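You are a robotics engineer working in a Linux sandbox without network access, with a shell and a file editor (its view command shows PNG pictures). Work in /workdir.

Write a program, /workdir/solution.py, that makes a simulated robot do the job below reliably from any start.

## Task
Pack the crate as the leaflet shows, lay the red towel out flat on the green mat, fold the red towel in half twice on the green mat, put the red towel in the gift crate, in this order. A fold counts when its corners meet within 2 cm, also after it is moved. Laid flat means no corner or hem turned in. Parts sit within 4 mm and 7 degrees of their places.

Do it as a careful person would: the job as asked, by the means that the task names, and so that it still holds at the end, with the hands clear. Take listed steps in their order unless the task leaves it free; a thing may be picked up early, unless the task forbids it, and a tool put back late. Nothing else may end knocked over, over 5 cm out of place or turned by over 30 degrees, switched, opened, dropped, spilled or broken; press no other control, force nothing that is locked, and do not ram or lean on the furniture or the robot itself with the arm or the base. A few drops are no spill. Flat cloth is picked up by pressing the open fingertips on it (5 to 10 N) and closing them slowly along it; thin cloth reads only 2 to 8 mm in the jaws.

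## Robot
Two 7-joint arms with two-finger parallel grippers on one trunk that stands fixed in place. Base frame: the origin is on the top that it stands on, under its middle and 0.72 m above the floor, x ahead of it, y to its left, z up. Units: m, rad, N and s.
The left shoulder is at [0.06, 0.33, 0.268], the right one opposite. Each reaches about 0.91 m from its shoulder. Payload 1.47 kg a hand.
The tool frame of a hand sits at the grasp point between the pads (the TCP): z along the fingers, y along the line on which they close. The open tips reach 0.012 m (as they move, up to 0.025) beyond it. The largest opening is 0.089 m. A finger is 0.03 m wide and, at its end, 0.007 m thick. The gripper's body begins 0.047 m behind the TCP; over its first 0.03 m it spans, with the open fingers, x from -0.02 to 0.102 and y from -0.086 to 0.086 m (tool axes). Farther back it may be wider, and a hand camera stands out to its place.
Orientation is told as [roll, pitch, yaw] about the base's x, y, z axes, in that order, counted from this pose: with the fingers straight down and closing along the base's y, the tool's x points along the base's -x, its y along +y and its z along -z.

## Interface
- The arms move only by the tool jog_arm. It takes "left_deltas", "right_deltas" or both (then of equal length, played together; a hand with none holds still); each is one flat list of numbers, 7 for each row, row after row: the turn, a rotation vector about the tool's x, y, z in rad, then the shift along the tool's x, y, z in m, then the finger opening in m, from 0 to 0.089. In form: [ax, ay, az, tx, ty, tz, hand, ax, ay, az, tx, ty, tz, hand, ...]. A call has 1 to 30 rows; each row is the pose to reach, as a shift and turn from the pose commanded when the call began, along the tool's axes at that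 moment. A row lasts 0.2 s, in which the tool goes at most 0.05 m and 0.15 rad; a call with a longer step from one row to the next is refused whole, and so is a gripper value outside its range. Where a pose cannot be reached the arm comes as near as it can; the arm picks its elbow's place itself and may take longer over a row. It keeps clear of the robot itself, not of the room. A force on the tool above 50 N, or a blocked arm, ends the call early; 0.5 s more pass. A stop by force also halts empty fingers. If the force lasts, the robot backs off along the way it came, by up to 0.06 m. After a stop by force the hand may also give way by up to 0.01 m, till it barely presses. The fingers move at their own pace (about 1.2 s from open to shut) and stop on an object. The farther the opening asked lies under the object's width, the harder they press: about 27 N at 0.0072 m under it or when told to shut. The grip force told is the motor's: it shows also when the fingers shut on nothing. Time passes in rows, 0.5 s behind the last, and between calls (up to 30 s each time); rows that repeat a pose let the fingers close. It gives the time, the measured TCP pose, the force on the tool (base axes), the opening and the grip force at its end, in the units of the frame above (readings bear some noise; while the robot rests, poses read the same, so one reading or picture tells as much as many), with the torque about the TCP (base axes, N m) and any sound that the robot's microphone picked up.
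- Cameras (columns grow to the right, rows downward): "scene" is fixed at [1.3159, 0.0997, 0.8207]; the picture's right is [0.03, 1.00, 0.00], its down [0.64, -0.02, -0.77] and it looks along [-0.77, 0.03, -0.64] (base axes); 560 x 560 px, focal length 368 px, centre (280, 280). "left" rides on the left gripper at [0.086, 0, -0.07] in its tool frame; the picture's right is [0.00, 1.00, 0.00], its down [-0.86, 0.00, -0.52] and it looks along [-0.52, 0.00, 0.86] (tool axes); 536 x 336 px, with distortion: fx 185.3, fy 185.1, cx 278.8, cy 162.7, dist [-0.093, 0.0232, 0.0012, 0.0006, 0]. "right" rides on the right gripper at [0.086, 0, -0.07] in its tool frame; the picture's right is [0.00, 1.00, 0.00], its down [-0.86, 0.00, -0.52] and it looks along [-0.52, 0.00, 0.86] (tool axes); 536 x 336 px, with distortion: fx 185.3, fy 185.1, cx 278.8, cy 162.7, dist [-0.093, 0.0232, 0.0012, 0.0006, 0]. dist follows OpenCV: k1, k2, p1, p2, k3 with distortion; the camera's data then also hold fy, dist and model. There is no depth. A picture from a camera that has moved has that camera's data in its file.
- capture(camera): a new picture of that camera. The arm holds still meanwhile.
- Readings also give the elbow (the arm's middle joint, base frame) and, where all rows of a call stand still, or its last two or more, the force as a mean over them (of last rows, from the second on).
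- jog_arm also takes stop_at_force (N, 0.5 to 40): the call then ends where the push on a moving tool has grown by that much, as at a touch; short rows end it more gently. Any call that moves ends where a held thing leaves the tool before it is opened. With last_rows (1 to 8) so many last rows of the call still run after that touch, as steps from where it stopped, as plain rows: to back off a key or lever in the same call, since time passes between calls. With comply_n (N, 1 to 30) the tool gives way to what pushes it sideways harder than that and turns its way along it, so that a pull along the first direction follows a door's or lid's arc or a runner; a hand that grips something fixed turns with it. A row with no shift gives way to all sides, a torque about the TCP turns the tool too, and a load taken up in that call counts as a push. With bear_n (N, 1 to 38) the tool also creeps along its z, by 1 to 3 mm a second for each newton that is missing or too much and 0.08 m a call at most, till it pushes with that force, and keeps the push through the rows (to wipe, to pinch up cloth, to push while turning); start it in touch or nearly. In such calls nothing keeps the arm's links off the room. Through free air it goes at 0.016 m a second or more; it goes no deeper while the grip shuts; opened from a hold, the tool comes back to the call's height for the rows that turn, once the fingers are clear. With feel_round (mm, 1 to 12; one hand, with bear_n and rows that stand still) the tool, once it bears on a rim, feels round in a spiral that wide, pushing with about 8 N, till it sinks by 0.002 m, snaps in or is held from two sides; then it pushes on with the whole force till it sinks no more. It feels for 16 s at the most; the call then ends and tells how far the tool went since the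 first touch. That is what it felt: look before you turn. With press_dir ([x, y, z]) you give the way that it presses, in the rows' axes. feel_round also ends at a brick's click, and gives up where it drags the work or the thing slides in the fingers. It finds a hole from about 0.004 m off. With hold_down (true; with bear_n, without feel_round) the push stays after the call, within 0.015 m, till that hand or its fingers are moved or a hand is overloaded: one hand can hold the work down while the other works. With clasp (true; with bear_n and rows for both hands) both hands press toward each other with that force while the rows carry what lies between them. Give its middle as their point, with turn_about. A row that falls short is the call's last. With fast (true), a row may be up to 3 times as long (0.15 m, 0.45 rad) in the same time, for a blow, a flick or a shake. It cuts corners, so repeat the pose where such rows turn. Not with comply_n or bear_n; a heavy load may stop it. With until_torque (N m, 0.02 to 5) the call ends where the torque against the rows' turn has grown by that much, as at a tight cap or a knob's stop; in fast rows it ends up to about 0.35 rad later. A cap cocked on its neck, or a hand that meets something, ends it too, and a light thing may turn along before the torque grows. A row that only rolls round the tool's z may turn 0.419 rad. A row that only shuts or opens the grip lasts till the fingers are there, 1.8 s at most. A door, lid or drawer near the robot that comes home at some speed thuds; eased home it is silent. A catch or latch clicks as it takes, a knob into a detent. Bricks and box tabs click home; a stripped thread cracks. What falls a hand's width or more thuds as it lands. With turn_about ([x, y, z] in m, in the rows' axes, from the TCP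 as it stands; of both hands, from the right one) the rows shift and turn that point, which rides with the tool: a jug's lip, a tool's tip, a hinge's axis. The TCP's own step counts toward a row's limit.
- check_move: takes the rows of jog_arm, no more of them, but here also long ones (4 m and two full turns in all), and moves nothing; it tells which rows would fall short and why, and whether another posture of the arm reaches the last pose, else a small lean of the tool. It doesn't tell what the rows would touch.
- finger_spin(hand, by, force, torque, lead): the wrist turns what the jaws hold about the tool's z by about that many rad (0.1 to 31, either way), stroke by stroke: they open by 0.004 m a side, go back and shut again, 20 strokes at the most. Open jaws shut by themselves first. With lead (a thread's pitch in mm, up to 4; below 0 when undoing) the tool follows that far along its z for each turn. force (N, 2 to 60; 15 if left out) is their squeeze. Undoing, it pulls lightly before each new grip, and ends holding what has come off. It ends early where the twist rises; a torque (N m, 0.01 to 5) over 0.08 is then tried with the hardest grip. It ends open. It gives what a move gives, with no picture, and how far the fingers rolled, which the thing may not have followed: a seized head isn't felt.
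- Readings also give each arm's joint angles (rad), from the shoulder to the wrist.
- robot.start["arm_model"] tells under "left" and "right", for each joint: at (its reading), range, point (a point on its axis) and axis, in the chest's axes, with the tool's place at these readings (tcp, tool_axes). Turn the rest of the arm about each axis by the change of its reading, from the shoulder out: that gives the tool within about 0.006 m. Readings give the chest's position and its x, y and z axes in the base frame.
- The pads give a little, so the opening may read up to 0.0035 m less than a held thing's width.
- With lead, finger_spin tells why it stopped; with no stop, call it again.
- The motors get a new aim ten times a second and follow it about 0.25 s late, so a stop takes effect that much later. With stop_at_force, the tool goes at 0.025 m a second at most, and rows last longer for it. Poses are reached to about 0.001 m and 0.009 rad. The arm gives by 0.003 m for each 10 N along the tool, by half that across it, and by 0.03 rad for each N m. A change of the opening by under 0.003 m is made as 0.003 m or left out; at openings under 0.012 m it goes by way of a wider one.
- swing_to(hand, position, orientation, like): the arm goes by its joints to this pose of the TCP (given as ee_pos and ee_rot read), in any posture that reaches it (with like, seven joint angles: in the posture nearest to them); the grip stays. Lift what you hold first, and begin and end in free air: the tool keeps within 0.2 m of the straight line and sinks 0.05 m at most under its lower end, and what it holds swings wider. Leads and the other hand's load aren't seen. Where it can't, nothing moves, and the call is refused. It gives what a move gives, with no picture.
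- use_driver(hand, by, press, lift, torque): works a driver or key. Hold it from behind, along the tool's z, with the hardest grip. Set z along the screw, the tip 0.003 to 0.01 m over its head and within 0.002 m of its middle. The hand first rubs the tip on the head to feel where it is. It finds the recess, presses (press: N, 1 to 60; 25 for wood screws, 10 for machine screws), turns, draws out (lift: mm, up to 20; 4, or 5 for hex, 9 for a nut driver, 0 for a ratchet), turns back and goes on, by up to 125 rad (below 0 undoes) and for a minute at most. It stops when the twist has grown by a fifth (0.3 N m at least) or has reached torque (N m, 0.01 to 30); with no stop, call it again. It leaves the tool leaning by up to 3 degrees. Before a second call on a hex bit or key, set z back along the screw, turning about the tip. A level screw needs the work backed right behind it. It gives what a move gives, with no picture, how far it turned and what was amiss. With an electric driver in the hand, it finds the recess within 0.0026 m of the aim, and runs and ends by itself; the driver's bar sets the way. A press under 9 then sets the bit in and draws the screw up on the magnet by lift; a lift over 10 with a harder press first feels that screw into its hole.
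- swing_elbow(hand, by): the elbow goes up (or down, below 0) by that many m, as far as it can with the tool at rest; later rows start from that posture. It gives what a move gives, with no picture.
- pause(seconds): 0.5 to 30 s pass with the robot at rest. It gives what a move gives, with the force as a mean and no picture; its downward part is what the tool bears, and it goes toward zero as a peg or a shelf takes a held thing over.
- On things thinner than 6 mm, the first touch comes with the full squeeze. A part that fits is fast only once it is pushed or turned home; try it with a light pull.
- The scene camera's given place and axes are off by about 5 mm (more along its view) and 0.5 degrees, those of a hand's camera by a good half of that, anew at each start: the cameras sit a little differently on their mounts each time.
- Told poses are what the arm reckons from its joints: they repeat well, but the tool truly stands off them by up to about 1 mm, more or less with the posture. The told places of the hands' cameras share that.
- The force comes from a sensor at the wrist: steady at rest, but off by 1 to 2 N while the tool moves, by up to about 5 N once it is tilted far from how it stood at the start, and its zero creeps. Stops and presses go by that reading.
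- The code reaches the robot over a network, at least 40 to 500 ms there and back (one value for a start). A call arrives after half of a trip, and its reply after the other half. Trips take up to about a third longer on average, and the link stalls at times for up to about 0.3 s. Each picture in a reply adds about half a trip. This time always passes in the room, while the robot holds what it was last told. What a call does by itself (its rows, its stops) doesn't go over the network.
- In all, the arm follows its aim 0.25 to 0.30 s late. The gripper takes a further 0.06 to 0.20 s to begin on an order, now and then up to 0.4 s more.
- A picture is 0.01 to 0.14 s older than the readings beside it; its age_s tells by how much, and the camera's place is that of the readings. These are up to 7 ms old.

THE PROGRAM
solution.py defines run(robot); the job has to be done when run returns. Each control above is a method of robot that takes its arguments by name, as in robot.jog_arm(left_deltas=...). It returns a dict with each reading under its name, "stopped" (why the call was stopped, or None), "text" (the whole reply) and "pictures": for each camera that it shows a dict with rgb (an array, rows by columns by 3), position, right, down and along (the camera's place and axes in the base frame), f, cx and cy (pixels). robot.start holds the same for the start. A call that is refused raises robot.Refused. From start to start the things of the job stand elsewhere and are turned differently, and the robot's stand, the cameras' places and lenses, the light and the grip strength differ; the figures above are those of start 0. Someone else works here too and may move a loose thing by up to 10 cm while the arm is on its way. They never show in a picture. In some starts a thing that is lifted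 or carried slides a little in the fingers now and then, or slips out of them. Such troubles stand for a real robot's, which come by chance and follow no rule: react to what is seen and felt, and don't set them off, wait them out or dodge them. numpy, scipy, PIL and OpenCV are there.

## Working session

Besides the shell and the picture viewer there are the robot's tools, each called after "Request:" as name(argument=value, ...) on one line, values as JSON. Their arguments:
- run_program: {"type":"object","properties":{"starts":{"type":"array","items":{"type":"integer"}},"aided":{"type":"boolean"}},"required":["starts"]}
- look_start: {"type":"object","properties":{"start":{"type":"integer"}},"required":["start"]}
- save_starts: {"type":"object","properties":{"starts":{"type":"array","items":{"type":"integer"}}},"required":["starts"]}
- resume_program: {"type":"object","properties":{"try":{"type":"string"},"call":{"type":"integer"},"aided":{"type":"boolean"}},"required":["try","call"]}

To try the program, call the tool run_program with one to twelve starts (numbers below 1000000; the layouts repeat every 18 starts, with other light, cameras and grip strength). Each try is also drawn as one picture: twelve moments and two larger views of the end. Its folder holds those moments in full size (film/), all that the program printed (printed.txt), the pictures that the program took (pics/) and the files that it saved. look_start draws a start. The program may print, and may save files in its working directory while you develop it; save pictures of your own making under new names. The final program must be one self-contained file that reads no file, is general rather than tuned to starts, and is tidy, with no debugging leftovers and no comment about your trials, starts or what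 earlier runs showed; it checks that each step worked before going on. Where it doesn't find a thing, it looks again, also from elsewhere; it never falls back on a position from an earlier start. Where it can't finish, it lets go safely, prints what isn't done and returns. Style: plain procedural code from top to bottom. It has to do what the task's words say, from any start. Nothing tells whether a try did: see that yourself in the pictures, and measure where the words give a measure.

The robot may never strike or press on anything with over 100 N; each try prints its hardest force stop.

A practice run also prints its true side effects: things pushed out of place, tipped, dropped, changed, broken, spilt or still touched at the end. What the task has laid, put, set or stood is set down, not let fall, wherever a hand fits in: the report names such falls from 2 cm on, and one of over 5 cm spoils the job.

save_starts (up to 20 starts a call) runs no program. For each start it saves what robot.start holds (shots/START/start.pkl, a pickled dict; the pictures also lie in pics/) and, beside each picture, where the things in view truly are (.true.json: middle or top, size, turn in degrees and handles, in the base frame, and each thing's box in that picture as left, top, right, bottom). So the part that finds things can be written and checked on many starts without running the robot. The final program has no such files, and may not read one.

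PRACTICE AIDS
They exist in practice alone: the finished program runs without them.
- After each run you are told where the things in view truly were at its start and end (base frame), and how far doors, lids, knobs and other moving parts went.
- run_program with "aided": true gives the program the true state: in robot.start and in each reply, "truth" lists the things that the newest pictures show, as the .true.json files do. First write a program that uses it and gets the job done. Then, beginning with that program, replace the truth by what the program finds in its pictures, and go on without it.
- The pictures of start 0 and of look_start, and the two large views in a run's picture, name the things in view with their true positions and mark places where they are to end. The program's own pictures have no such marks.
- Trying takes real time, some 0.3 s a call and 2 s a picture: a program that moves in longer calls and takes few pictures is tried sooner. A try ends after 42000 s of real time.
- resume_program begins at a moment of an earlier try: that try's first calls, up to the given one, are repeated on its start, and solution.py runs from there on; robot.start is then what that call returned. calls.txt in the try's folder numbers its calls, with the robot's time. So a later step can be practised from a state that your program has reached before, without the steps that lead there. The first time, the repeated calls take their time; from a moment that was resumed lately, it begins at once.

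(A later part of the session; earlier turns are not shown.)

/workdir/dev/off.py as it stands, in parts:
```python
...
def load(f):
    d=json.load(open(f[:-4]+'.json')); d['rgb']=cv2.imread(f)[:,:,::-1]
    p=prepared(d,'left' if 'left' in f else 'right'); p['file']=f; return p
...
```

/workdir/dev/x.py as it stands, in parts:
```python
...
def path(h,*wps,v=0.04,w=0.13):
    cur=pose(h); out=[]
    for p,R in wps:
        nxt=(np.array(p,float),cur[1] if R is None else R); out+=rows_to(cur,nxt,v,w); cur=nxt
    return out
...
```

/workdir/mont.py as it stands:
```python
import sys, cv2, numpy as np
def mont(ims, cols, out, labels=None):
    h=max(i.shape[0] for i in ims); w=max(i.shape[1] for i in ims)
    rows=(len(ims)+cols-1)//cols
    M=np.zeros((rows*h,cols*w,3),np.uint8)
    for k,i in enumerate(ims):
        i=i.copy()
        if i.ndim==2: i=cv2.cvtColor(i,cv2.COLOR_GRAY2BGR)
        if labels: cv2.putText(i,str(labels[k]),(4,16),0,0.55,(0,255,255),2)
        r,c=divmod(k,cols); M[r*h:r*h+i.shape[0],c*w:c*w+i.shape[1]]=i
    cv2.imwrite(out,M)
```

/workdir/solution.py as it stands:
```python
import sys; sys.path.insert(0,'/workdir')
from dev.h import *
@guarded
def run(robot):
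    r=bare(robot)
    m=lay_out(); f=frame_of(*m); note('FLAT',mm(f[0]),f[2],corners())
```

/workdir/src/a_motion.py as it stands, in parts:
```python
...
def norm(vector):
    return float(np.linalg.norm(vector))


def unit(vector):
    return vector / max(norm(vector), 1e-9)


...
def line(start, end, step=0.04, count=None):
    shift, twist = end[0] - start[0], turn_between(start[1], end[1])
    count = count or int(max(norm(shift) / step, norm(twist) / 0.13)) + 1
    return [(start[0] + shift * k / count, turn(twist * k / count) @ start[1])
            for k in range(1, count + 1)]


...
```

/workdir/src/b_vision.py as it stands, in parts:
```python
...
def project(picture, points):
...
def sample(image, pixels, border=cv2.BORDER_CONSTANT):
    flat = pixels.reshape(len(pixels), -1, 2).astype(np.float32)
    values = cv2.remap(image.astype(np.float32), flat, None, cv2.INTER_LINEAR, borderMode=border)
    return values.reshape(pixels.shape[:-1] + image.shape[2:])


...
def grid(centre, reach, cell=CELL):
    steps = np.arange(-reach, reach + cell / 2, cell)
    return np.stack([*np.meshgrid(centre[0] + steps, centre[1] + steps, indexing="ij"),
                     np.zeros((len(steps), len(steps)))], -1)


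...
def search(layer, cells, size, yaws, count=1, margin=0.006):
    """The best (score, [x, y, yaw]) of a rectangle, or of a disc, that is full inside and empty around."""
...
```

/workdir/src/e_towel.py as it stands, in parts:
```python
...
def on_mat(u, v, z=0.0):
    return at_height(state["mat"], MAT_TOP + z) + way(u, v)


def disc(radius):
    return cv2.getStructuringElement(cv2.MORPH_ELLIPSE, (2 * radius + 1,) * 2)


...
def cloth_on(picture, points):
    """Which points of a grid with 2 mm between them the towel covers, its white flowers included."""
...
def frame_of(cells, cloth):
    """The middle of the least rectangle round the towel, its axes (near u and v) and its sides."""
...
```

```bash
cd /workdir; cat src/c_things.py; cat src/d_pack.py; cat runs/025_start1/solution.py
```

```text
# ---------------------------------------------------------------- the things of the job

# The crate in its own frame: x across it, y from the back with the pocket to the front.
RIM, FLOOR, WALL = 0.0415, 0.005, 0.0056
HALF_WIDTH, HALF_DEPTH = 0.1178, 0.1347
GROOVE, RIB = 0.0054, 0.0058
SIDE_GROOVES_Y, BACK_GROOVES_X = -0.0559, 0.039
POCKET_HALF_WIDTH, POCKET_Y = 0.0288, -0.1431

MAT_SIZE, MAT_TOP, MAT_GREEN = (0.456, 0.346), 0.003, np.array([0.68, 1.0, 0.79])
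RACK_TOP, BOARD_THICKNESS, TIN_WIDTH = 0.006, 0.004, 0.053

# Boards: colour, length and height. Tins: colour and height.
BOARDS = {"long divider": ("blue", 0.234, 0.05), "first short divider": ("yellow", 0.088, 0.05),
          "second short divider": ("yellow", 0.088, 0.05), "greeting board": ("white", 0.056, 0.085)}
DIVIDERS = list(BOARDS)[:3]
TINS = {"tea tin": ("green", 0.070), "candle tin": ("pink", 0.062), "cocoa tin": ("purple", 0.066)}

# Where the leaflet puts them: x, y and yaw in the crate's frame. A short divider's notch is ahead.
CELLS_X, CELLS_Y = 0.0794, -0.0963
PLACES = {"long divider": (0.0, SIDE_GROOVES_Y, 0.0),
          "first short divider": (-BACK_GROOVES_X, -0.0899, np.pi / 2),
          "second short divider": (BACK_GROOVES_X, -0.0899, np.pi / 2),
          "tea tin": (CELLS_X, CELLS_Y, 0.0), "candle tin": (0.0, CELLS_Y, 0.0),
          "cocoa tin": (-CELLS_X, CELLS_Y, 0.0), "greeting board": (0.0, POCKET_Y, 0.0)}


def crate_outline():
    """The edges of the light top of the crate's walls, ribs and pocket."""
    edges = []

    def add(start, end, outward, spacing=0.018):
        outward = at_height(outward, 0)
        edges.extend(edge(at_height(start, RIM), at_height(end, RIM), outward, outward, spacing))

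    x, y, groove_y = HALF_WIDTH, HALF_DEPTH, SIDE_GROOVES_Y
    for side in (-1, 1):
        add((side * x, 0.005 - y), (side * x, groove_y - 0.012), (-side, 0))
        add((side * x, groove_y + 0.012), (side * x, y - 0.005), (-side, 0))
        add((side * (x + WALL), -y), (side * (x + WALL), y), (side, 0))
        add((side * (x - 0.005), -y), (side * (BACK_GROOVES_X + 0.012), -y), (0, 1))
        add((side * x, -y - WALL), (side * (POCKET_HALF_WIDTH + 0.008), -y - WALL), (0, -1))
        add((side * POCKET_HALF_WIDTH, -y - WALL), (side * POCKET_HALF_WIDTH, -y - 2 * WALL), (-side, 0))
        add((-POCKET_HALF_WIDTH, POCKET_Y + side * WALL / 2), (POCKET_HALF_WIDTH, POCKET_Y + side * WALL / 2),
            (0, -side), 0.01)
        for rib in (-1, 1):
            for off, facing in ((rib * GROOVE / 2, -rib), (rib * (GROOVE / 2 + RIB), rib)):
                add((side * x, groove_y + off), (side * (x - RIB), groove_y + off), (0, facing))
                add((side * BACK_GROOVES_X + off, -y), (side * BACK_GROOVES_X + off, RIB - y), (facing, 0))
    add((0.012 - BACK_GROOVES_X, -y), (BACK_GROOVES_X - 0.012, -y), (0, 1))
    add((0.005 - x, y), (x - 0.005, y), (0, -1))
    add((-x, y + WALL), (x, y + WALL), (0, 1))
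    return np.array(edges)


def board_outline(name, foot):
    _, length, height = BOARDS[name]
    return prism(rectangle(length, BOARD_THICKNESS), foot, foot + height, 0.008)


def tin_outline(name, foot):
    corners = [TIN_WIDTH / 2 * along(angle) for angle in np.radians(np.arange(0, 360, 10))]
    return prism(corners, foot, foot + TINS[name][1], 0.012)


def mat_outline():
    return prism(rectangle(*MAT_SIZE), 0.0, MAT_TOP, 0.02)


def shifted(place, x, y, yaw=0.0):
    """A place (x, y, yaw) that is given in the frame of another."""
    return np.r_[(at_height(place, 0) + turn(place[2] * UP) @ [x, y, 0])[:2], place[2] + yaw]


def mat_pixels(picture):
    corners = [at_height(shifted(state["mat"], *corner), MAT_TOP) for corner in rectangle(*MAT_SIZE)]
    rim = [a + share * (b - a) for a, b in zip(corners, corners[1:] + corners) for share in np.arange(0, 1, 0.05)]
    mask = np.zeros(picture["free"].shape, np.uint8)
    cv2.fillPoly(mask, [project(picture, np.array(rim)).astype(np.int32)], 1)
    return cv2.dilate(mask, np.ones((7, 7))) > 0


# ---------------------------------------------------------------- finding them

WORK_AREA = ((0.35, 0.05), 0.85)
HALF_TURN = np.radians(np.arange(0, 180, 3))


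def spot_mat(pictures):
    cells = grid(*WORK_AREA)
    layer = votes(pictures, "green", [MAT_TOP], cells) + votes(pictures, "red", [MAT_TOP], cells)
    score, guess = search(layer, cells, MAT_SIZE, HALF_TURN)[0]
    return fit(pictures, mat_outline(), "green", guess, (6, 4, 3))[0] if score > 0.5 else None


def balance_colours(pictures):
    """Takes each camera's colour cast out of its pictures, with the mat's green as the measure."""
    for hand in HANDS:
        greens = [picture["rgb"][mat_pixels(picture) & coloured(picture, "green")]
                  for picture in pictures if picture["hand"] == hand]
        if sum(map(len, greens)) > 2000:
            green = np.median(np.concatenate(greens), 0)
            state["gains"][hand] = state["gains"][hand] * MAT_GREEN * green[1] / green
    return [prepared(picture["raw"], picture["hand"]) for picture in pictures]


def spot_crate(pictures, area=WORK_AREA):
    cells = grid(*area)
    size = (2 * (HALF_WIDTH + WALL), 2 * (HALF_DEPTH + WALL))
    score, guess = search(votes(pictures, "wood", [RIM], cells), cells, size, HALF_TURN)[0]
    state["score"] = score
    return guess if score > 0.3 else None


def spot_tin(pictures, name, area=WORK_AREA):
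    colour, height = TINS[name]
    cells = grid(*area)
    layer = votes(pictures, colour, [height], cells, mat_pixels if colour == "green" else None)
    score, guess = search(layer, cells, (TIN_WIDTH,), [0.0])[0]
    state["score"] = score
    return guess if score > 0.35 else None


def spot_boards(pictures, name, area=WORK_AREA, yaws=HALF_TURN, count=1):
    colour, length, height = BOARDS[name]
    cells = grid(*area)
    layer = votes(pictures, colour, RACK_TOP + height * np.array([0.4, 0.6, 0.8]), cells)
    found = search(layer, cells, (length, 0.01), yaws, count, margin=0.01)
    state["score"] = [f[0] for f in found]
    return [guess for score, guess in found if score > 0.2]
# ---------------------------------------------------------------- looking round

LOOK_HEIGHT, CARRY_HEIGHT = 0.34, 0.19


def look_round(bearings):
    pictures = []
    for hand, angles in bearings.items():
        for bearing in np.radians(angles):
            place = at_height(shoulder(hand) + 0.4 * along(bearing), LOOK_HEIGHT)
            travel(hand, place, tool_axes(bearing + np.pi, 0.6 * along(bearing)), LOOK_HEIGHT, OPEN)
            pictures.append(look(hand))
    return pictures


def park(hand):
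    bearing = np.radians(15 if hand == "left" else -15)
    travel(hand, at_height(shoulder(hand) + 0.33 * along(bearing), SAFE_HEIGHT),
           tool_axes(bearing + np.pi), SAFE_HEIGHT)


def stand_by(hand):
    """Waits beside the mat, past the leaflet, from where the hand can go down on a straight way."""
    bearing = heading(at_height(state["mat"], 0) - shoulder(hand)) + (0.4 if hand == "left" else -0.4)
    place = at_height(shoulder(hand) + 0.5 * along(bearing), SAFE_HEIGHT)
    travel(hand, place, tool_axes(bearing + np.pi), min(aim(hand)[0][2] + 0.1, SAFE_HEIGHT))


def views_round(hand, place, z, height):
    """Pictures of a place from its four sides, as far as the arm reaches them."""
    yaws = sorted(place[2] + np.pi / 2 * np.arange(4),
                  key=lambda yaw: (yaw - heading(at_height(place, 0) - shoulder(hand))) % (2 * np.pi))
    pictures = []
    for yaw, eye_z, aside in zip(yaws, z + np.array([0.0, 0.03, -0.02, 0.01]), (0.05, -0.05, 0.05, -0.05)):
        view = viewpoint(at_height(place, eye_z) + aside * along(yaw + np.pi / 2), yaw, 0.35)
        if wrist_turn(hand, view[0], yaw) < 2.7 and can_reach(hand, *view):
            travel(hand, *view, height, OPEN)
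            pictures.append(look(hand))
    return pictures


def survey(start):
    """Looks over the table with both hands, finds the mat, and gives the pictures."""
    pictures = [prepared(start["pictures"][hand], hand) for hand in HANDS]
    pictures += look_round({"right": [20]})
    park("right")
    pictures += look_round({"left": [-30, 15, 60, 105]})
    mat = spot_mat(pictures)
    if mat is None:
        raise Trouble("the green mat was not found")
    mat[2] += np.pi * (along(mat[2] - np.pi / 2)[:2] @ mat[:2] < 0)
    state["mat"] = mat
    return balance_colours(pictures)


def measure_crate(hand, guess):
    """Finds which way round the crate stands and, on its edges, how the hand's camera sits."""
    pictures = views_round(hand, guess, 0.25, 0.15)
    outline = crate_outline()
    guesses = [shifted(guess, 0, y, yaw) for yaw in (0, np.pi) for y in (-0.012, 0, 0.012)]
    place = best_fit(pictures[:1], outline, "wood", guesses, (9, 5, 3, 2))[0]
    place = fit(pictures, outline, "wood", place, (9, 7))[0]
    place = fit(pictures, outline, "wood", place, (8, 6, 4), calibrate=True)[0]
    place = best_fit(pictures, outline, "wood", [place, shifted(place, 0, 0, np.pi)], (2, 1.5))[0]
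    place, share = fit(pictures, outline, "wood", place, (3, 2, 1.5), calibrate=True)
    note("crate", place, share, state["mount"][hand] * 1e3, len(pictures))
    if share < 0.6:
        raise Trouble("the crate was not found")
    state["crate"] = place


# ---------------------------------------------------------------- boards

GRIP_DEPTH = 0.002      # of the grasp point under a board's top edge
PLAY = 0.00075          # of a board in its slot, to each side


def grip_offset(name):
    """How far from a board's middle it is taken, so that its near end stays in the camera's view."""
    return max(0.0, BOARDS[name][1] / 2 - 0.092)


def refine_board(pictures, name, guess):
    guesses = [shifted(guess, x, 0) for x in (0, -0.01, 0.01)]
    place, share = best_fit(pictures, board_outline(name, RACK_TOP), BOARDS[name][0], guesses, (7, 4, 2.5, 1.5))
    note(name, place, share)
    return place


def measure_boards(hand, guess):
    """Looks at the rack from close by. Each place's yaw points to the short dividers' notches."""
    pictures = views_round(hand, guess, 0.26, CARRY_HEIGHT)
    area = (guess, 0.25)
    long = refine_board(pictures, "long divider", spot_boards(pictures, "long divider", area)[0])
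    shorts = [refine_board(pictures, "first short divider", place)
              for place in spot_boards(pictures, "first short divider", area, [long[2]], 2)]
    for place in shorts:
        notch = [np.array([[at_height(shifted(place, x, 0), z) for z in (0.012, 0.018, 0.024)]])
                 for x in (0.034, -0.034)]
        ahead, behind = (sum(sample(contrast(picture, "yellow"), project(picture, points)).sum()
                             for picture in pictures) for points in notch)
        note("notch", ahead, behind)
        place[2] += np.pi * (ahead > behind)
    middle = np.r_[np.mean(shorts, 0)[:2], shorts[0][2]]
    greeting = refine_board(pictures, "greeting board", shifted(middle, 0.11, 0, np.pi / 2))
    state["places"].update(zip(BOARDS, (long, *shorts, greeting)))


def place_in_crate(name):
    return shifted(state["crate"], *PLACES[name])


def follow_crate(hand):
    """Measures the crate from where the hand is; if it has been moved, finds it again from above."""
    picture = look(hand)
    place, share = fit([picture], crate_outline(), "wood", state["crate"], (7, 5, 3, 2, 1.5))
    note("crate", place * 1e3, round(share, 2))
    if share > 0.5:
        state["crate"] = place
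        return picture
    raise Trouble("the crate was lost")


def board_yaws(hand, name):
    """The yaws for taking a board and for putting it in that turn the wrist least."""
    source, goal = state["places"][name], place_in_crate(name)
    pairs = [(source[2] + a, goal[2] + b) for a in (0, np.pi) for b in (0, np.pi) if a == b or "short" not in name]
    return min(pairs, key=lambda pair: max(wrist_turn(hand, at_height(place, 0), yaw)
                                           for place, yaw in zip((source, goal), pair)))


def take_board(hand, name, yaw):
    colour, _, height = BOARDS[name]
    top, place = RACK_TOP + height, state["places"][name]
    travel(hand, at_height(place, top + 0.045) - grip_offset(name) * along(yaw), tool_axes(yaw),
           CARRY_HEIGHT, 0.025)
    place, share = fit([look(hand)], board_outline(name, RACK_TOP), colour, place, (4, 2.5, 1.5))
    note(name, place, share)
    yaw += wrap(place[2] - yaw, np.pi)
    move(hand, at_height(place, top + 0.03) - grip_offset(name) * along(yaw), tool_axes(yaw))
    if descend(hand, top - GRIP_DEPTH, 4.0):
        raise Trouble(f"the fingers met something at the {name}")
    set_fingers(hand, 0.0)


def held_frame(picture):
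    """The frame of a held board's top, from the place of its middle along the tool's x."""
    axes = picture["told"][1] @ CAMERA_AXES.T
    place = picture["told"][0] - axes @ CAMERA_AT

    def frame(hold):
        return place + axes @ [hold[0], 0, -GRIP_DEPTH], axes @ DOWN_POSE
    return frame


def grip_pose(place, hold, z):
    """The hand's pose that brings the middle of a held board over a place (x, y, yaw)."""
    return at_height(place, z) + hold * along(place[2]), tool_axes(place[2])


def entering(gaps, softness):
    """The chance of each end to enter its slot, for a board that is off by (along, across, skew)."""
    ends = np.array([-1, 1])
    lengthwise, across = gaps[..., :1] * ends, np.abs(gaps[..., 1:2] + gaps[..., 2:] * ends)
    return expit((PLAY - lengthwise) / softness) * expit((PLAY - across) / softness)


def slide_in(hand, name, place, hold):
    """Lowers a held board to the crate's floor. Each end that catches tells where its slot is not."""
    _, length, height = BOARDS[name]
    foot = height - GRIP_DEPTH
    slots = state["chance"].normal(size=(500, 3)) * [0.0007, 0.0007, 0.0004 if name in DIVIDERS else 0.0001]
    suits, belief = entering(slots[:, None] - slots, 0.0003).prod(-1), np.ones(len(slots))
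    z = aim(hand)[0][2] - 0.006
    for _ in range(25):
        x, y, skew = slots[np.argmax(suits @ belief)]
        play({hand: [(at_height(aim(hand)[0], z + 0.003), aim(hand)[1]),
                     grip_pose(shifted(place, x, y, 2 * skew / length), hold, z + 0.003)]})
        unloaded = wrench(hand)
        descend(hand, FLOOR + foot - 0.004, 1.8, step=0.0015)
        tcp, axes = pose(hand)
        z = tcp[2]
        off = (tcp + axes @ [hold, 0, foot] - at_height(place, 0)) @ turn(place[2] * UP)
        off[2] = wrap(yaw_and_lean(axes)[0] - place[2]) * length / 2
        if z - foot < FLOOR + 0.012:
            note("IN", name, round(z - foot, 4), off * 1e3)
            return True
        move(hand, aim(hand)[0] - 0.002 * UP, step=0.001)
        push, torque = (wrench(hand) - unloaded) @ axes
        if push[2] < -1.0:
            contact = hold - (foot * push[0] - torque[1]) / push[2]
            caught = contact * np.array([-1, 1]) > -0.27 * length
            belief *= (1 - 0.95 * caught * entering(off - slots, 0.00015)).prod(-1)
            note("foot", round(z - foot, 4), off * 1e3, round(push[2], 1), round(contact, 3))
    return False


def put_board(hand, name, yaw):
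    colour, _, height = BOARDS[name]
    hold, z = -grip_offset(name), FLOOR + 0.05 + 0.012 + height - GRIP_DEPTH

    def goal():
        place = place_in_crate(name)
        return np.r_[place[:2], yaw + wrap(place[2] - yaw, np.pi)]

    travel(hand, *grip_pose(goal(), hold, z), CARRY_HEIGHT)
    picture = follow_crate(hand)
    (seen,), share = fit([picture], board_outline(name, -height), colour, [hold], (6, 3, 1.5), held_frame(picture))
    note("hold", round(seen * 1e3, 2), round(share, 2), [(t["centre"], t["tilt"], t["foot_top_z"]) for t in thing(name.replace("first ", "").replace("second ", ""))], pose(hand)[0])
    hold = seen if name in DIVIDERS else hold
    if not slide_in(hand, name, goal(), hold):
        raise Trouble(f"the {name} did not go in")
    set_fingers(hand, 0.012)
    rise(hand, z)


# ---------------------------------------------------------------- tins

TIN_GRIP_DEPTH = 0.004


def leaning(yaw, lean):
    """Fingers down, tipped toward the camera's side, so that the hand's body stays high."""
    return tool_axes(yaw, -lean * along(yaw))


def tin_grip(hand, name):
    """A yaw and lean that reach a tin and keep the open fingers off its neighbours."""
    place = at_height(state["places"][name], TINS[name][1] - TIN_GRIP_DEPTH)
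    others = [at_height(other, place[2]) for key, other in state["places"].items() if key != name]
    out = place - shoulder(hand)

    def cost(grip):
        tips = [place + side * 0.05 * along(grip[0] + np.pi / 2) for side in (-1, 1)]
        room = min([0.075] + [norm(tip - other) for tip in tips for other in others])
        return grip[1] + 0.1 * wrist_turn(hand, place, grip[0]) - 40 * room

    grips = [(heading(out) + np.pi + aside, lean) for aside in np.radians(np.arange(-90, 91, 15))
             for lean in (0.0, 0.2, 0.4, 0.6) if norm(out[:2]) < 0.7 + 0.27 * lean * np.cos(aside)]
    for yaw, lean in sorted(grips, key=cost)[:12]:
        if can_reach(hand, place, leaning(yaw, lean)):
            return yaw, lean
    raise Trouble(f"the {name} is out of reach")


def take_tin(hand, name):
    colour, height = TINS[name]
    yaw, lean = tin_grip(hand, name)
    axes, place = leaning(yaw, lean), state["places"][name]
    travel(hand, at_height(place, height) - 0.07 * axes[:, 2], axes, CARRY_HEIGHT, OPEN)
    picture = look(hand)
    place, share = fit([picture], tin_outline(name, 0.0), colour, place[:2], (14, 8, 4, 2), round_frame)
    note(name, place, share, yaw, lean, thing(name))
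    grip = at_height(place, height - TIN_GRIP_DEPTH)
    move(hand, grip - 0.04 * axes[:, 2], width=0.075)
    if move(hand, grip, step=0.005, stop_at_force=4.0):
        raise Trouble(f"the fingers met something at the {name}")
    set_fingers(hand, TIN_WIDTH - 0.008)
    del state["places"][name]
    return lean


def round_frame(place):
    return at_height(place, 0), np.eye(3)


def put_tin(hand, name, lean):
    colour, height = TINS[name]
    seated = FLOOR + height - TIN_GRIP_DEPTH
    goal = at_height(place_in_crate(name), seated)
    yaws = sorted(state["crate"][2] + np.pi / 2 * np.arange(4), key=lambda yaw: wrist_turn(hand, goal, yaw))
    yaw = next(yaw for yaw in yaws if can_reach(hand, goal, leaning(yaw, lean)))
    axes = leaning(yaw, lean)
    travel(hand, goal + 0.07 * UP, axes, CARRY_HEIGHT)
    picture = follow_crate(hand)
    tcp = held_frame(picture)(np.zeros(3))[0]
    place, share = fit([picture], tin_outline(name, tcp[2] - GRIP_DEPTH + TIN_GRIP_DEPTH - height), colour, tcp[:2], (6, 3, 2), round_frame)
    note(name, "held", (place - tcp[:2]) * 1e3, share, yaw, thing(name))
    goal = at_height(place_in_crate(name), seated)
    move(hand, goal + 0.06 * UP)
    descend(hand, seated - 0.004, 3.0, step=0.003)
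    set_fingers(hand, TIN_WIDTH + 0.006)
    rise(hand, seated + 0.06)
import sys; sys.path.insert(0,'/workdir')
from dev.h import *
def run(robot):
    r=init(robot); h='left'
    P=[prepared(robot.start['pictures'][k],k) for k in HANDS]+look_round({'right':[20]}); park('right')
    P+=look_round({'left':[-30,15,60,105]})
    state['mat']=spot_mat(P); P=balance_colours(P)
    for n in TINS: state['places'][n]=spot_tin(P,n,((0.5,0.0),0.45))
    measure_crate(h,spot_crate(P))
    name='long divider'; g=spot_boards(P,name)[0]; sh=spot_boards(P,'first short divider',(g,0.2),[g[2]],2)
    measure_boards(h,np.r_[(g[:2]+np.mean(sh,0)[:2])/2,g[2]])
    for name in PLACES:
        if name in BOARDS:
            a,b=board_yaws(h,name); take_board(h,name,a); del state['places'][name]; put_board(h,name,b)
        else: put_tin(h,name,take_tin(h,name))
    views_round(h,state['crate'],0.27,0.2)
    pickle.dump({k:state[k] for k in('crate','mount','gains','mat','places')},open('state.pkl','wb'))
    park(h)
```

```bash
cd /workdir; cat tw.sh tl.sh v.sh lg.py crop.py multi.py dev/off.py dev/t6.py; ls runs | tail -30; ls runs/069_start5/pics | head -50
```

```text
#!/bin/bash
# short story of the towel phase of each start of a run
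for d in runs/$1*; do echo "== ${d#runs/} $(tail -1 $d/calls.txt)"; ./tl.sh ${d#runs/} 330 | grep -v "force on the tool ch\|# crate\|# mat\|^# (\|# ends\|# hem\|# gathered\|left the tool.*bear_n\|bear_n.*left the tool\|smoothed" | grep -v "swing.*out of reach.*row 1\]\|swing.*out of reach.*row 1,st" | uniq | sed -E 's/\(\(.*\),([01]\.[0-9]+),[0-9.]+\)/\1/; s/(0\.[0-9]{3})[0-9]+/\1/g; s/ jog_a t=[0-9.]+ \([0-9]+\)//; s/ F=\[[^]]*\]//; s/stops so far: [0-9]+,the hardest at [0-9]+ N//' | cut -c1-190 | tr '\n' '|' | sed 's/|# /| /g'; echo; done
#!/bin/bash
# notes and alarms only
python lg.py $1 '^#|short by|leant|left the|slip|\[the|stopped' | sed -E 's/ r=\[[^]]*\]//; s/ T=\[[^]]*\]//; s/; the commanded pose.*//; s/approached as far as the arm can//' | cut -c1-${2:-200}
#!/bin/bash
# notes of a run and its pictures
./tl.sh $1 | grep -v 'force on the tool ch\|# towel' | cut -c1-170; python crop.py $1 ${2:-4} ${3:-0} $4
import sys,glob,re
# lg.py run [pattern] : compact log
d=sorted(glob.glob(f'runs/{sys.argv[1]}*'))
for r in d:
    if len(d)>1: print('==',r)
    for l in open(r+'/log.txt'):
        l=l.rstrip()
        if 'capture' in l[:14] or 'every row is in reach' in l: continue
        if len(sys.argv)>2 and not re.search(sys.argv[2],l): continue
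        if len(sys.argv)<4: l=re.sub(r" q=\[.*?\]","",l)
        l=re.sub(r", 'box': \[.*?\]|'size': \[.*?\], |'name': ","",l).replace(', ',',').replace("'","")
        print(l[:330])
# crop.py run cols [first last]: hand pictures whole, scene pictures cropped to the mat
import sys,glob,cv2,os
if os.path.exists("viz/a.png"): os.remove("viz/a.png")
from mont import mont
d=glob.glob(f'runs/{sys.argv[1]}*')[0]
f=sorted(glob.glob(d+'/pics/*.png'))
if len(sys.argv)>3: f=f[int(sys.argv[3]):(int(sys.argv[4]) if len(sys.argv)>4 else None)]
def get(x):
    a=cv2.imread(x)
    return cv2.resize(a[90:360,160:430],(300,300),interpolation=cv2.INTER_CUBIC) if 'scene' in x else cv2.resize(a[:280,46:490],(400,252),interpolation=cv2.INTER_AREA)
mont([get(x) for x in f],int(sys.argv[2]),'viz/a.png',[os.path.basename(x)[:-4] for x in f]); print(len(f))
# multi.py run cols skip-regex: one row block per start; only left/scene pictures after the survey
import sys,glob,cv2,os,numpy as np
from mont import mont
if os.path.exists("viz/a.png"): os.remove("viz/a.png")
cols=int(sys.argv[2]); first=int(sys.argv[3]); ims=[];labs=[]; W=int(sys.argv[4]) if len(sys.argv)>4 else 230
for d in sorted(glob.glob(f'runs/{sys.argv[1]}*')):
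    f=[x for x in sorted(glob.glob(d+'/pics/*.png')) if 'right' not in x and not x.endswith(('000_left.png','000_scene.png'))][first:][-cols:]
    for x in f:
        a=cv2.imread(x); ims.append(cv2.resize(a[110:360,160:440] if 'scene' in x else a[10:260,140:420],(W,W*25//28),interpolation=cv2.INTER_AREA)); labs.append(d.split('start')[1]+':'+os.path.basename(x)[:3])
    ims+=[np.zeros((10,10,3),np.uint8)]*(cols-len(f)); labs+=['']*(cols-len(f))
mont(ims,cols,'viz/a.png',labs)
import sys; sys.path.insert(0,'/workdir')
from dev.h import *
import json,os
from mont import mont
state.update(mount={h:np.zeros(6) for h in HANDS},gains={h:np.ones(3) for h in HANDS})
def load(f):
    d=json.load(open(f[:-4]+'.json')); d['rgb']=cv2.imread(f)[:,:,::-1]
    p=prepared(d,'left' if 'left' in f else 'right'); p['file']=f; return p
def loadrun(run): return [load(f) for f in sorted(glob.glob(f'/workdir/runs/{run}/pics/*.png')) if 'scene' not in f]
def truth(s):
    T={}
    for f in glob.glob(f'/workdir/shots/{s%18}/pics/*.true.json'):
        for t in json.load(open(f))['things']:
            p=np.array(t.get('centre',t.get('top'))); L=T.setdefault(t['name'],[])
            if not any(np.allclose(p,q) for q in L): L.append(p)
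    return T
def overlay(pic,items,sc=2):
    im=cv2.resize(pic['rgb'][:,:,::-1].clip(0,255).astype(np.uint8),None,fx=sc,fy=sc,interpolation=cv2.INTER_CUBIC)
    for outline,frame,colour in items:
        v,f,q,n,w=find_edges(pic,outline,frame,colour,1.5); uv=project(pic,frame[0]+outline[:,0]@frame[1].T)
        for a,b,o in zip(uv[v],q[v],f[v]):
            cv2.circle(im,tuple(np.round((a+.5)*sc-.5).astype(int).tolist()),1,(255,0,0),-1)
            if o: cv2.circle(im,tuple(np.round((b+.5)*sc-.5).astype(int).tolist()),1,(0,0,255),-1)
    return im
from off import *
import pickle
state['robot']=type('R',(),{'note':lambda s,*a:print(*a)})()
for s,f in ((5,'069_start5/pics/170'),(5,'069_start5/pics/188'),(5,'069_start5/pics/205'),(2,'069_start2/pics/230')):
    state.update(pickle.load(open(f'/workdir/dev/cal/{s}.pkl','rb')))
    cells=grid(on_mat(0,0.03),0.4,MAP_CELL)+0.005*UP
    spread_out(cells,cloth_on(load(f'/workdir/runs/{f}_left.png'),cells),0.01)
058_start4
059_start4
060_start4
061_start5
062_start5
063_start2
063_start4
063_start5
064_start5
065_start5
066_start5
067_start5
068_start1
068_start2
068_start4
068_start5
069_start1
069_start2
069_start4
069_start5
070_start1
070_start2
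070_start3
070_start4
071_start1
071_start2
071_start3
071_start4
071_start6
071_start8
000_left.json
000_left.png
000_right.json
000_right.png
000_scene.json
000_scene.png
003_right.json
003_right.png
008_left.json
008_left.png
010_left.json
010_left.png
014_left.json
014_left.png
018_left.json
018_left.png
023_left.json
023_left.png
028_left.json
028_left.png
033_left.json
033_left.png
037_left.json
037_left.png
041_left.json
041_left.png
058_right.json
058_right.png
061_right.json
061_right.png
064_right.json
064_right.png
066_right.json
066_right.png
088_left.json
088_left.png
132_left.json
132_left.png
170_left.json
170_left.png
188_left.json
188_left.png
205_left.json
205_left.png
```

```bash
cd /workdir; mkdir -p viz; cat > dev/maps.py <<'EOF'
from off import *
import pickle,re
state['robot']=type('R',(),{'note':lambda s,*a:print(*a)})()
def maps(pattern):
    out=[]
    for d in sorted(glob.glob(f'/workdir/runs/{pattern}')):
        s=int(d.split('start')[1]); 
        if not os.path.exists(d+'/log.txt'): continue
        L=open(d+'/log.txt').read().split('\n')
        notes=[l for l in L if l.startswith('# map')]
        fs=[]
        for f in sorted(glob.glob(d+'/pics/*_left.png')):
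            j=json.load(open(f[:-4]+'.json'))
            p=np.array(j['position'])
            if abs(p[2]-0.36)<0.006 and norm(toM(p)[:2]-[0,.04])<0.06: fs.append(f)
        for k,f in enumerate(fs): out.append((s,f,notes[k] if len(notes)==len(fs) else ''))
    return out
def setup(s): 
    state.update(pickle.load(open(f'/workdir/dev/cal/{s}.pkl','rb')))
def rect(pic,cell=0.001,ru=0.3,rv=0.25,z=0.005):
    u=np.arange(ru,-ru,-cell); v=np.arange(rv,-rv,-cell)
    P=on_mat(0,0.02)+z*UP-MAT_TOP*UP+v[:,None,None]*way(0,1)+u[None,:,None]*way(1,0)
    return P,sample(pic['rgb'],project(pic,P)).clip(0,255).astype(np.uint8)[:,:,::-1].copy()
if __name__=='__main__':
    ims=[];labs=[]
    for s,f,n in maps(sys.argv[1]):
        setup(s); P,im=rect(load(f),0.0025); ims.append(im); m=re.search(r"', ([01]\.\d+)",n); labs.append(f"{f.split('/')[3][:3]}_{s}:{os.path.basename(f)[:3]} {m.group(1) if m else ''}")
    a=int(sys.argv[2]) if len(sys.argv)>2 else 0
    print(len(ims)); mont(ims[a:a+36],6,'/workdir/viz/a.png',labs[a:a+36])
EOF
cd dev; python maps.py '0[67][089]_*'
```

```text
77
```

View /workdir/viz/a.png

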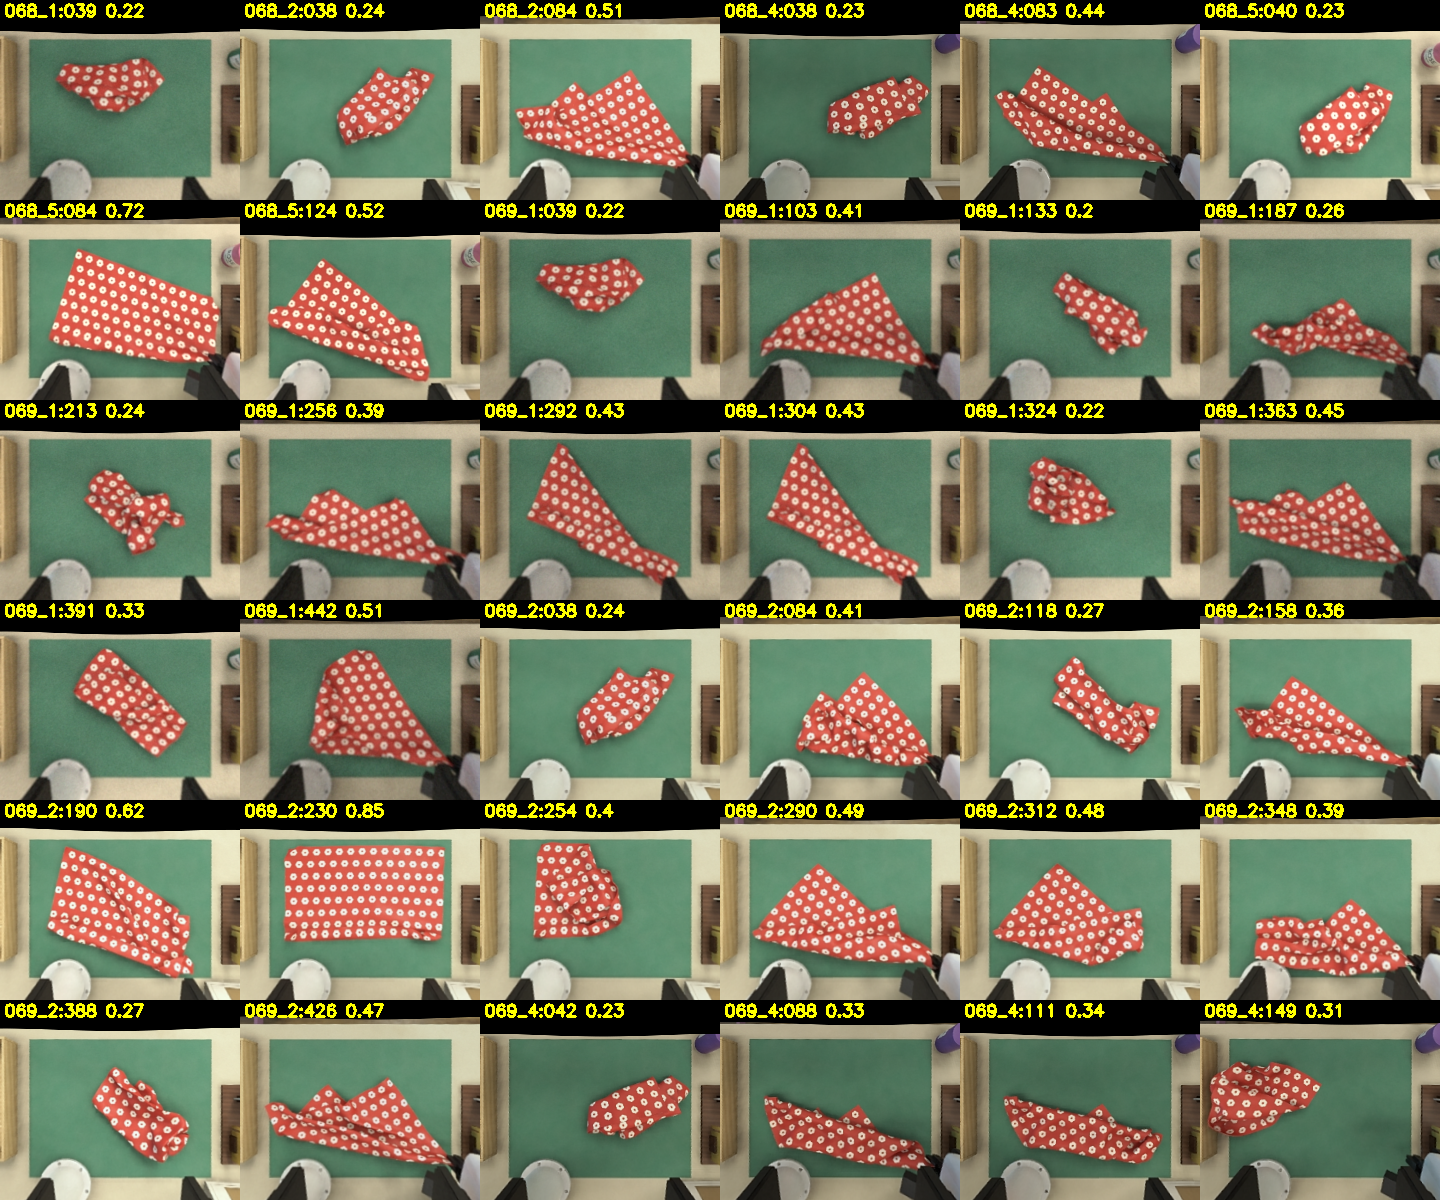

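```bash
cd /workdir/dev; cat > rows.py <<'EOF'
from maps import *
PITCH=0.0293
def flowers_on(picture, cells, cloth):
    rgb = sample(picture["rgb"], project(picture, cells))
    pale = np.where(cloth, rgb[..., 1] / (rgb[..., 0] + 10), np.nan)
    low, high = np.nanpercentile(pale, [25, 97])
    pale = np.nan_to_num(np.clip((pale - low) / (high - low), 0, 1))
    blobs = ndimage.gaussian_filter(pale, 2.0) - ndimage.gaussian_filter(pale, 4.0)
    tops = (blobs == ndimage.maximum_filter(blobs, footprint=disc(5))) & (blobs > 0.12)
    weights = np.maximum(blobs, 0) ** 2
    sums = cv2.filter2D(np.dstack([cells * weights[..., None], weights]), -1, disc(3) * 1.0)
    return sums[tops][:, :3] / sums[tops][:, 3:]
def flower_rows(flowers):
    gaps = flowers[None] - flowers[:, None]
    apart = np.linalg.norm(gaps, axis=-1)
    rows = set()
    for pair in zip(*np.nonzero(np.triu(np.abs(apart - PITCH) < 0.003))):
        row = list(pair)
        for _ in range(2):
            while True:
                step = PITCH * unit(flowers[row[-1]] - flowers[row[-min(3, len(row))]])
                misses = np.linalg.norm(gaps[row[-1]] - step, axis=1)
                if misses.min() > 0.006 or len(row) > 13: break
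                row.append(np.argmin(misses))
            row.reverse()
        if abs(apart[row[0], row[-1]] / (len(row) - 1) - PITCH) < 0.0025:
            rows.add(tuple(min(row, row[::-1])))
    return [flowers[list(row)] for row in sorted(rows, key=len, reverse=True)]
if __name__=='__main__':
    ims=[];labs=[]; a=int(sys.argv[2]); C=0.002
    L=[x for x in maps(sys.argv[1]) if not re.search(r"', 0\.[012]",x[2])]; print(len(L))
    for s,f,n in L[a:a+20]:
        setup(s); pic=load(f); P,im=rect(pic,C); m=re.search(r"', ([01]\.\d+)",n)
        cells=grid(on_mat(0,0.03),0.4,MAP_CELL)+0.005*UP; cloth=cloth_on(pic,cells); F=flowers_on(pic,cells,cloth); R=flower_rows(F)
        px=lambda p:(int(round((0.3-(p-on_mat(0,0.02))@way(1,0))/C)),int(round((0.25-(p-on_mat(0,0.02))@way(0,1))/C)))
        for r in R[:4][::-1]:
            if len(r)>5: cv2.polylines(im,[np.array([px(p) for p in r])],False,(255,0,0) if r is R[0] else (0,200,255),1,cv2.LINE_AA)
        for p in F: cv2.circle(im,px(p),1,(0,0,0),-1)
        ims.append(im); labs.append(f"{f.split('/')[3][:3]}_{s}:{os.path.basename(f)[:3]} {m.group(1) if m else ''} n={[len(r) for r in R[:3]]}")
    mont(ims,5,'/workdir/viz/a.png',labs)
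EOF
python rows.py '0[67][0189]_*' 0
```

```text
91
```

View /workdir/viz/a.png

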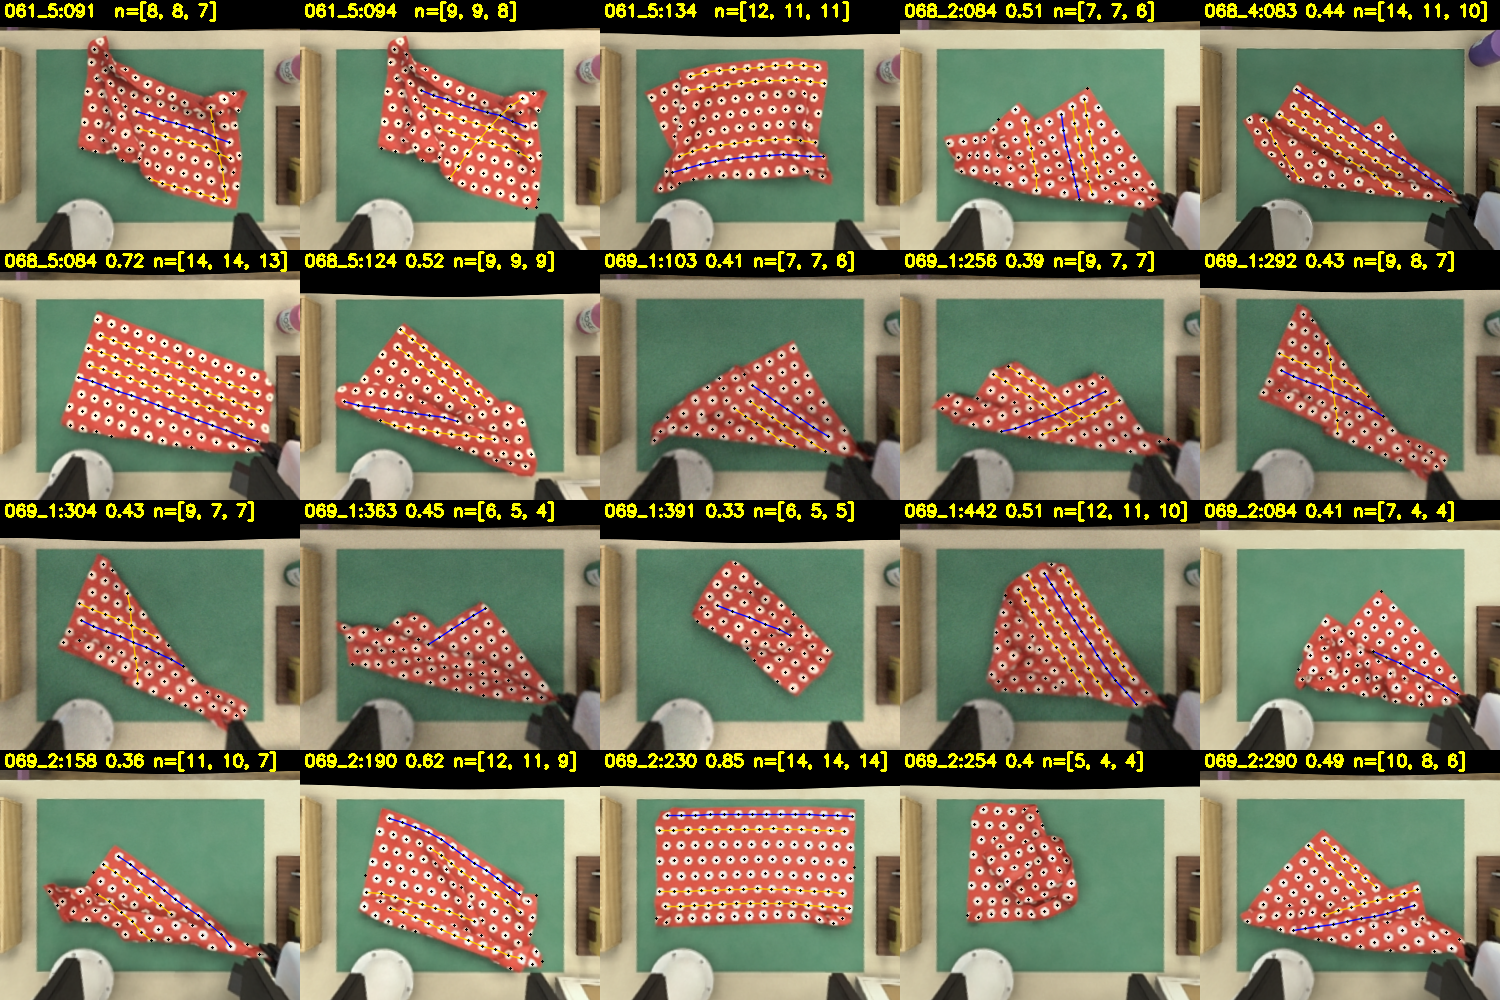

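```bash
cd /workdir/dev; cat > rows2.py <<'EOF'
from rows import *
ims=[];labs=[];C=0.0008
for s,f in ((1,'069_start1/pics/103'),(2,'068_start2/pics/084'),(2,'069_start2/pics/290'),(1,'069_start1/pics/363')):
    setup(s); pic=load(f'/workdir/runs/{f}_left.png'); P,im=rect(pic,C,0.28,0.18)
    cells=grid(on_mat(0,0.03),0.4,MAP_CELL)+0.005*UP; cloth=cloth_on(pic,cells); F=flowers_on(pic,cells,cloth)
    px=lambda p:(int(round((0.28-(p-on_mat(0,0.02))@way(1,0))/C)),int(round((0.18-(p-on_mat(0,0.02))@way(0,1))/C)))
    for i,p in enumerate(F):
        for q in F[:i]:
            d=norm(p-q)
            if d<0.042: cv2.line(im,px(p),px(q),(255,255,0) if d<0.027 else (255,0,0) if d<0.0315 else (0,200,0) if d<0.035 else (0,200,255),1,cv2.LINE_AA)
    ims.append(im); labs.append(f)
mont(ims,2,'/workdir/viz/a.png',labs)
EOF
python rows2.py
```

```text
(no output)
```

View /workdir/viz/a.png

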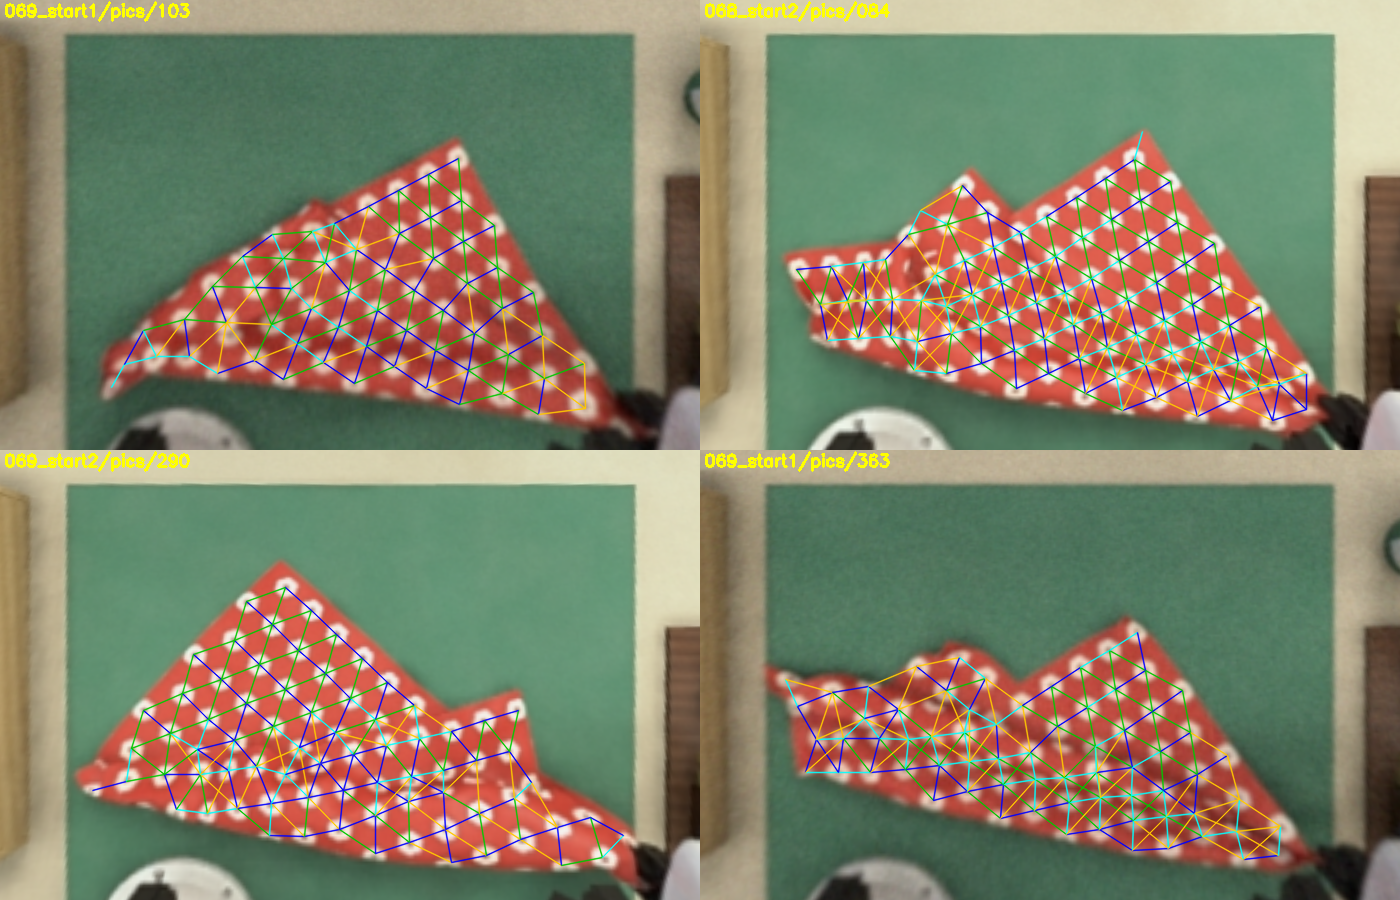

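```bash
cd /workdir/dev; cat > rows3.py <<'EOF'
from rows import *
ims=[];labs=[];C=0.0008
for s,f in ((5,'069_start5/pics/205'),(2,'069_start2/pics/230')):
    setup(s); pic=load(f'/workdir/runs/{f}_left.png'); P,im=rect(pic,C,0.28,0.18)
    cells=grid(on_mat(0,0.03),0.4,MAP_CELL)+0.005*UP; cloth=cloth_on(pic,cells); F=flowers_on(pic,cells,cloth)
    m,ax,sd=frame_of(cells,cloth); Q=(F-m)@ax.T; print(sd)
    Q=Q[np.argsort(Q[:,1])]; cuts=np.nonzero(np.diff(Q[:,1])>0.008)[0]+1
    for r in np.split(Q,cuts):
        r=r[np.argsort(r[:,0])]; print(len(r),'v',r[:,1].mean().round(4),'u',r[[0,-1],0],'pitch',np.median(np.diff(r[:,0])).round(4))
    ims.append(im); labs.append(f)
mont(ims,2,'/workdir/viz/a.png',labs)
EOF
python rows3.py
```

```text
[0.3951 0.2759]
14 v -0.1219 u [-0.1705  0.1923] pitch 0.0282
14 v -0.092 u [-0.1891  0.1773] pitch 0.0281
14 v -0.0611 u [-0.1746  0.1917] pitch 0.0281
14 v -0.0306 u [-0.1908  0.1765] pitch 0.028
14 v 0.0005 u [-0.1761  0.1913] pitch 0.0283
14 v 0.0312 u [-0.1914  0.1765] pitch 0.0283
14 v 0.0619 u [-0.1767  0.1923] pitch 0.0282
14 v 0.0928 u [-0.1926  0.176 ] pitch 0.0283
14 v 0.1233 u [-0.1785  0.1898] pitch 0.0283
[0.3981 0.2352]
15 v -0.1043 u [-0.1727  0.1983] pitch 0.0279
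14 v -0.0791 u [-0.1873  0.1795] pitch 0.0281
14 v -0.0498 u [-0.1737  0.1916] pitch 0.0283
14 v -0.0199 u [-0.1895  0.1767] pitch 0.0282
1 v -0.0045 u [-0.1988 -0.1988] pitch nan
14 v 0.0106 u [-0.1755  0.1919] pitch 0.0282
14 v 0.041 u [-0.1905  0.1772] pitch 0.0283
14 v 0.0719 u [-0.179   0.1916] pitch 0.0283
14 v 0.1013 u [-0.1949  0.1749] pitch 0.0284
numpy/_core/fromnumeric.py:3860: RuntimeWarning: Mean of empty slice.
  return _methods._mean(a, axis=axis, dtype=dtype,
numpy/_core/_methods.py:144: RuntimeWarning: invalid value encountered in scalar divide
  ret = ret.dtype.type(ret / rcount)
```

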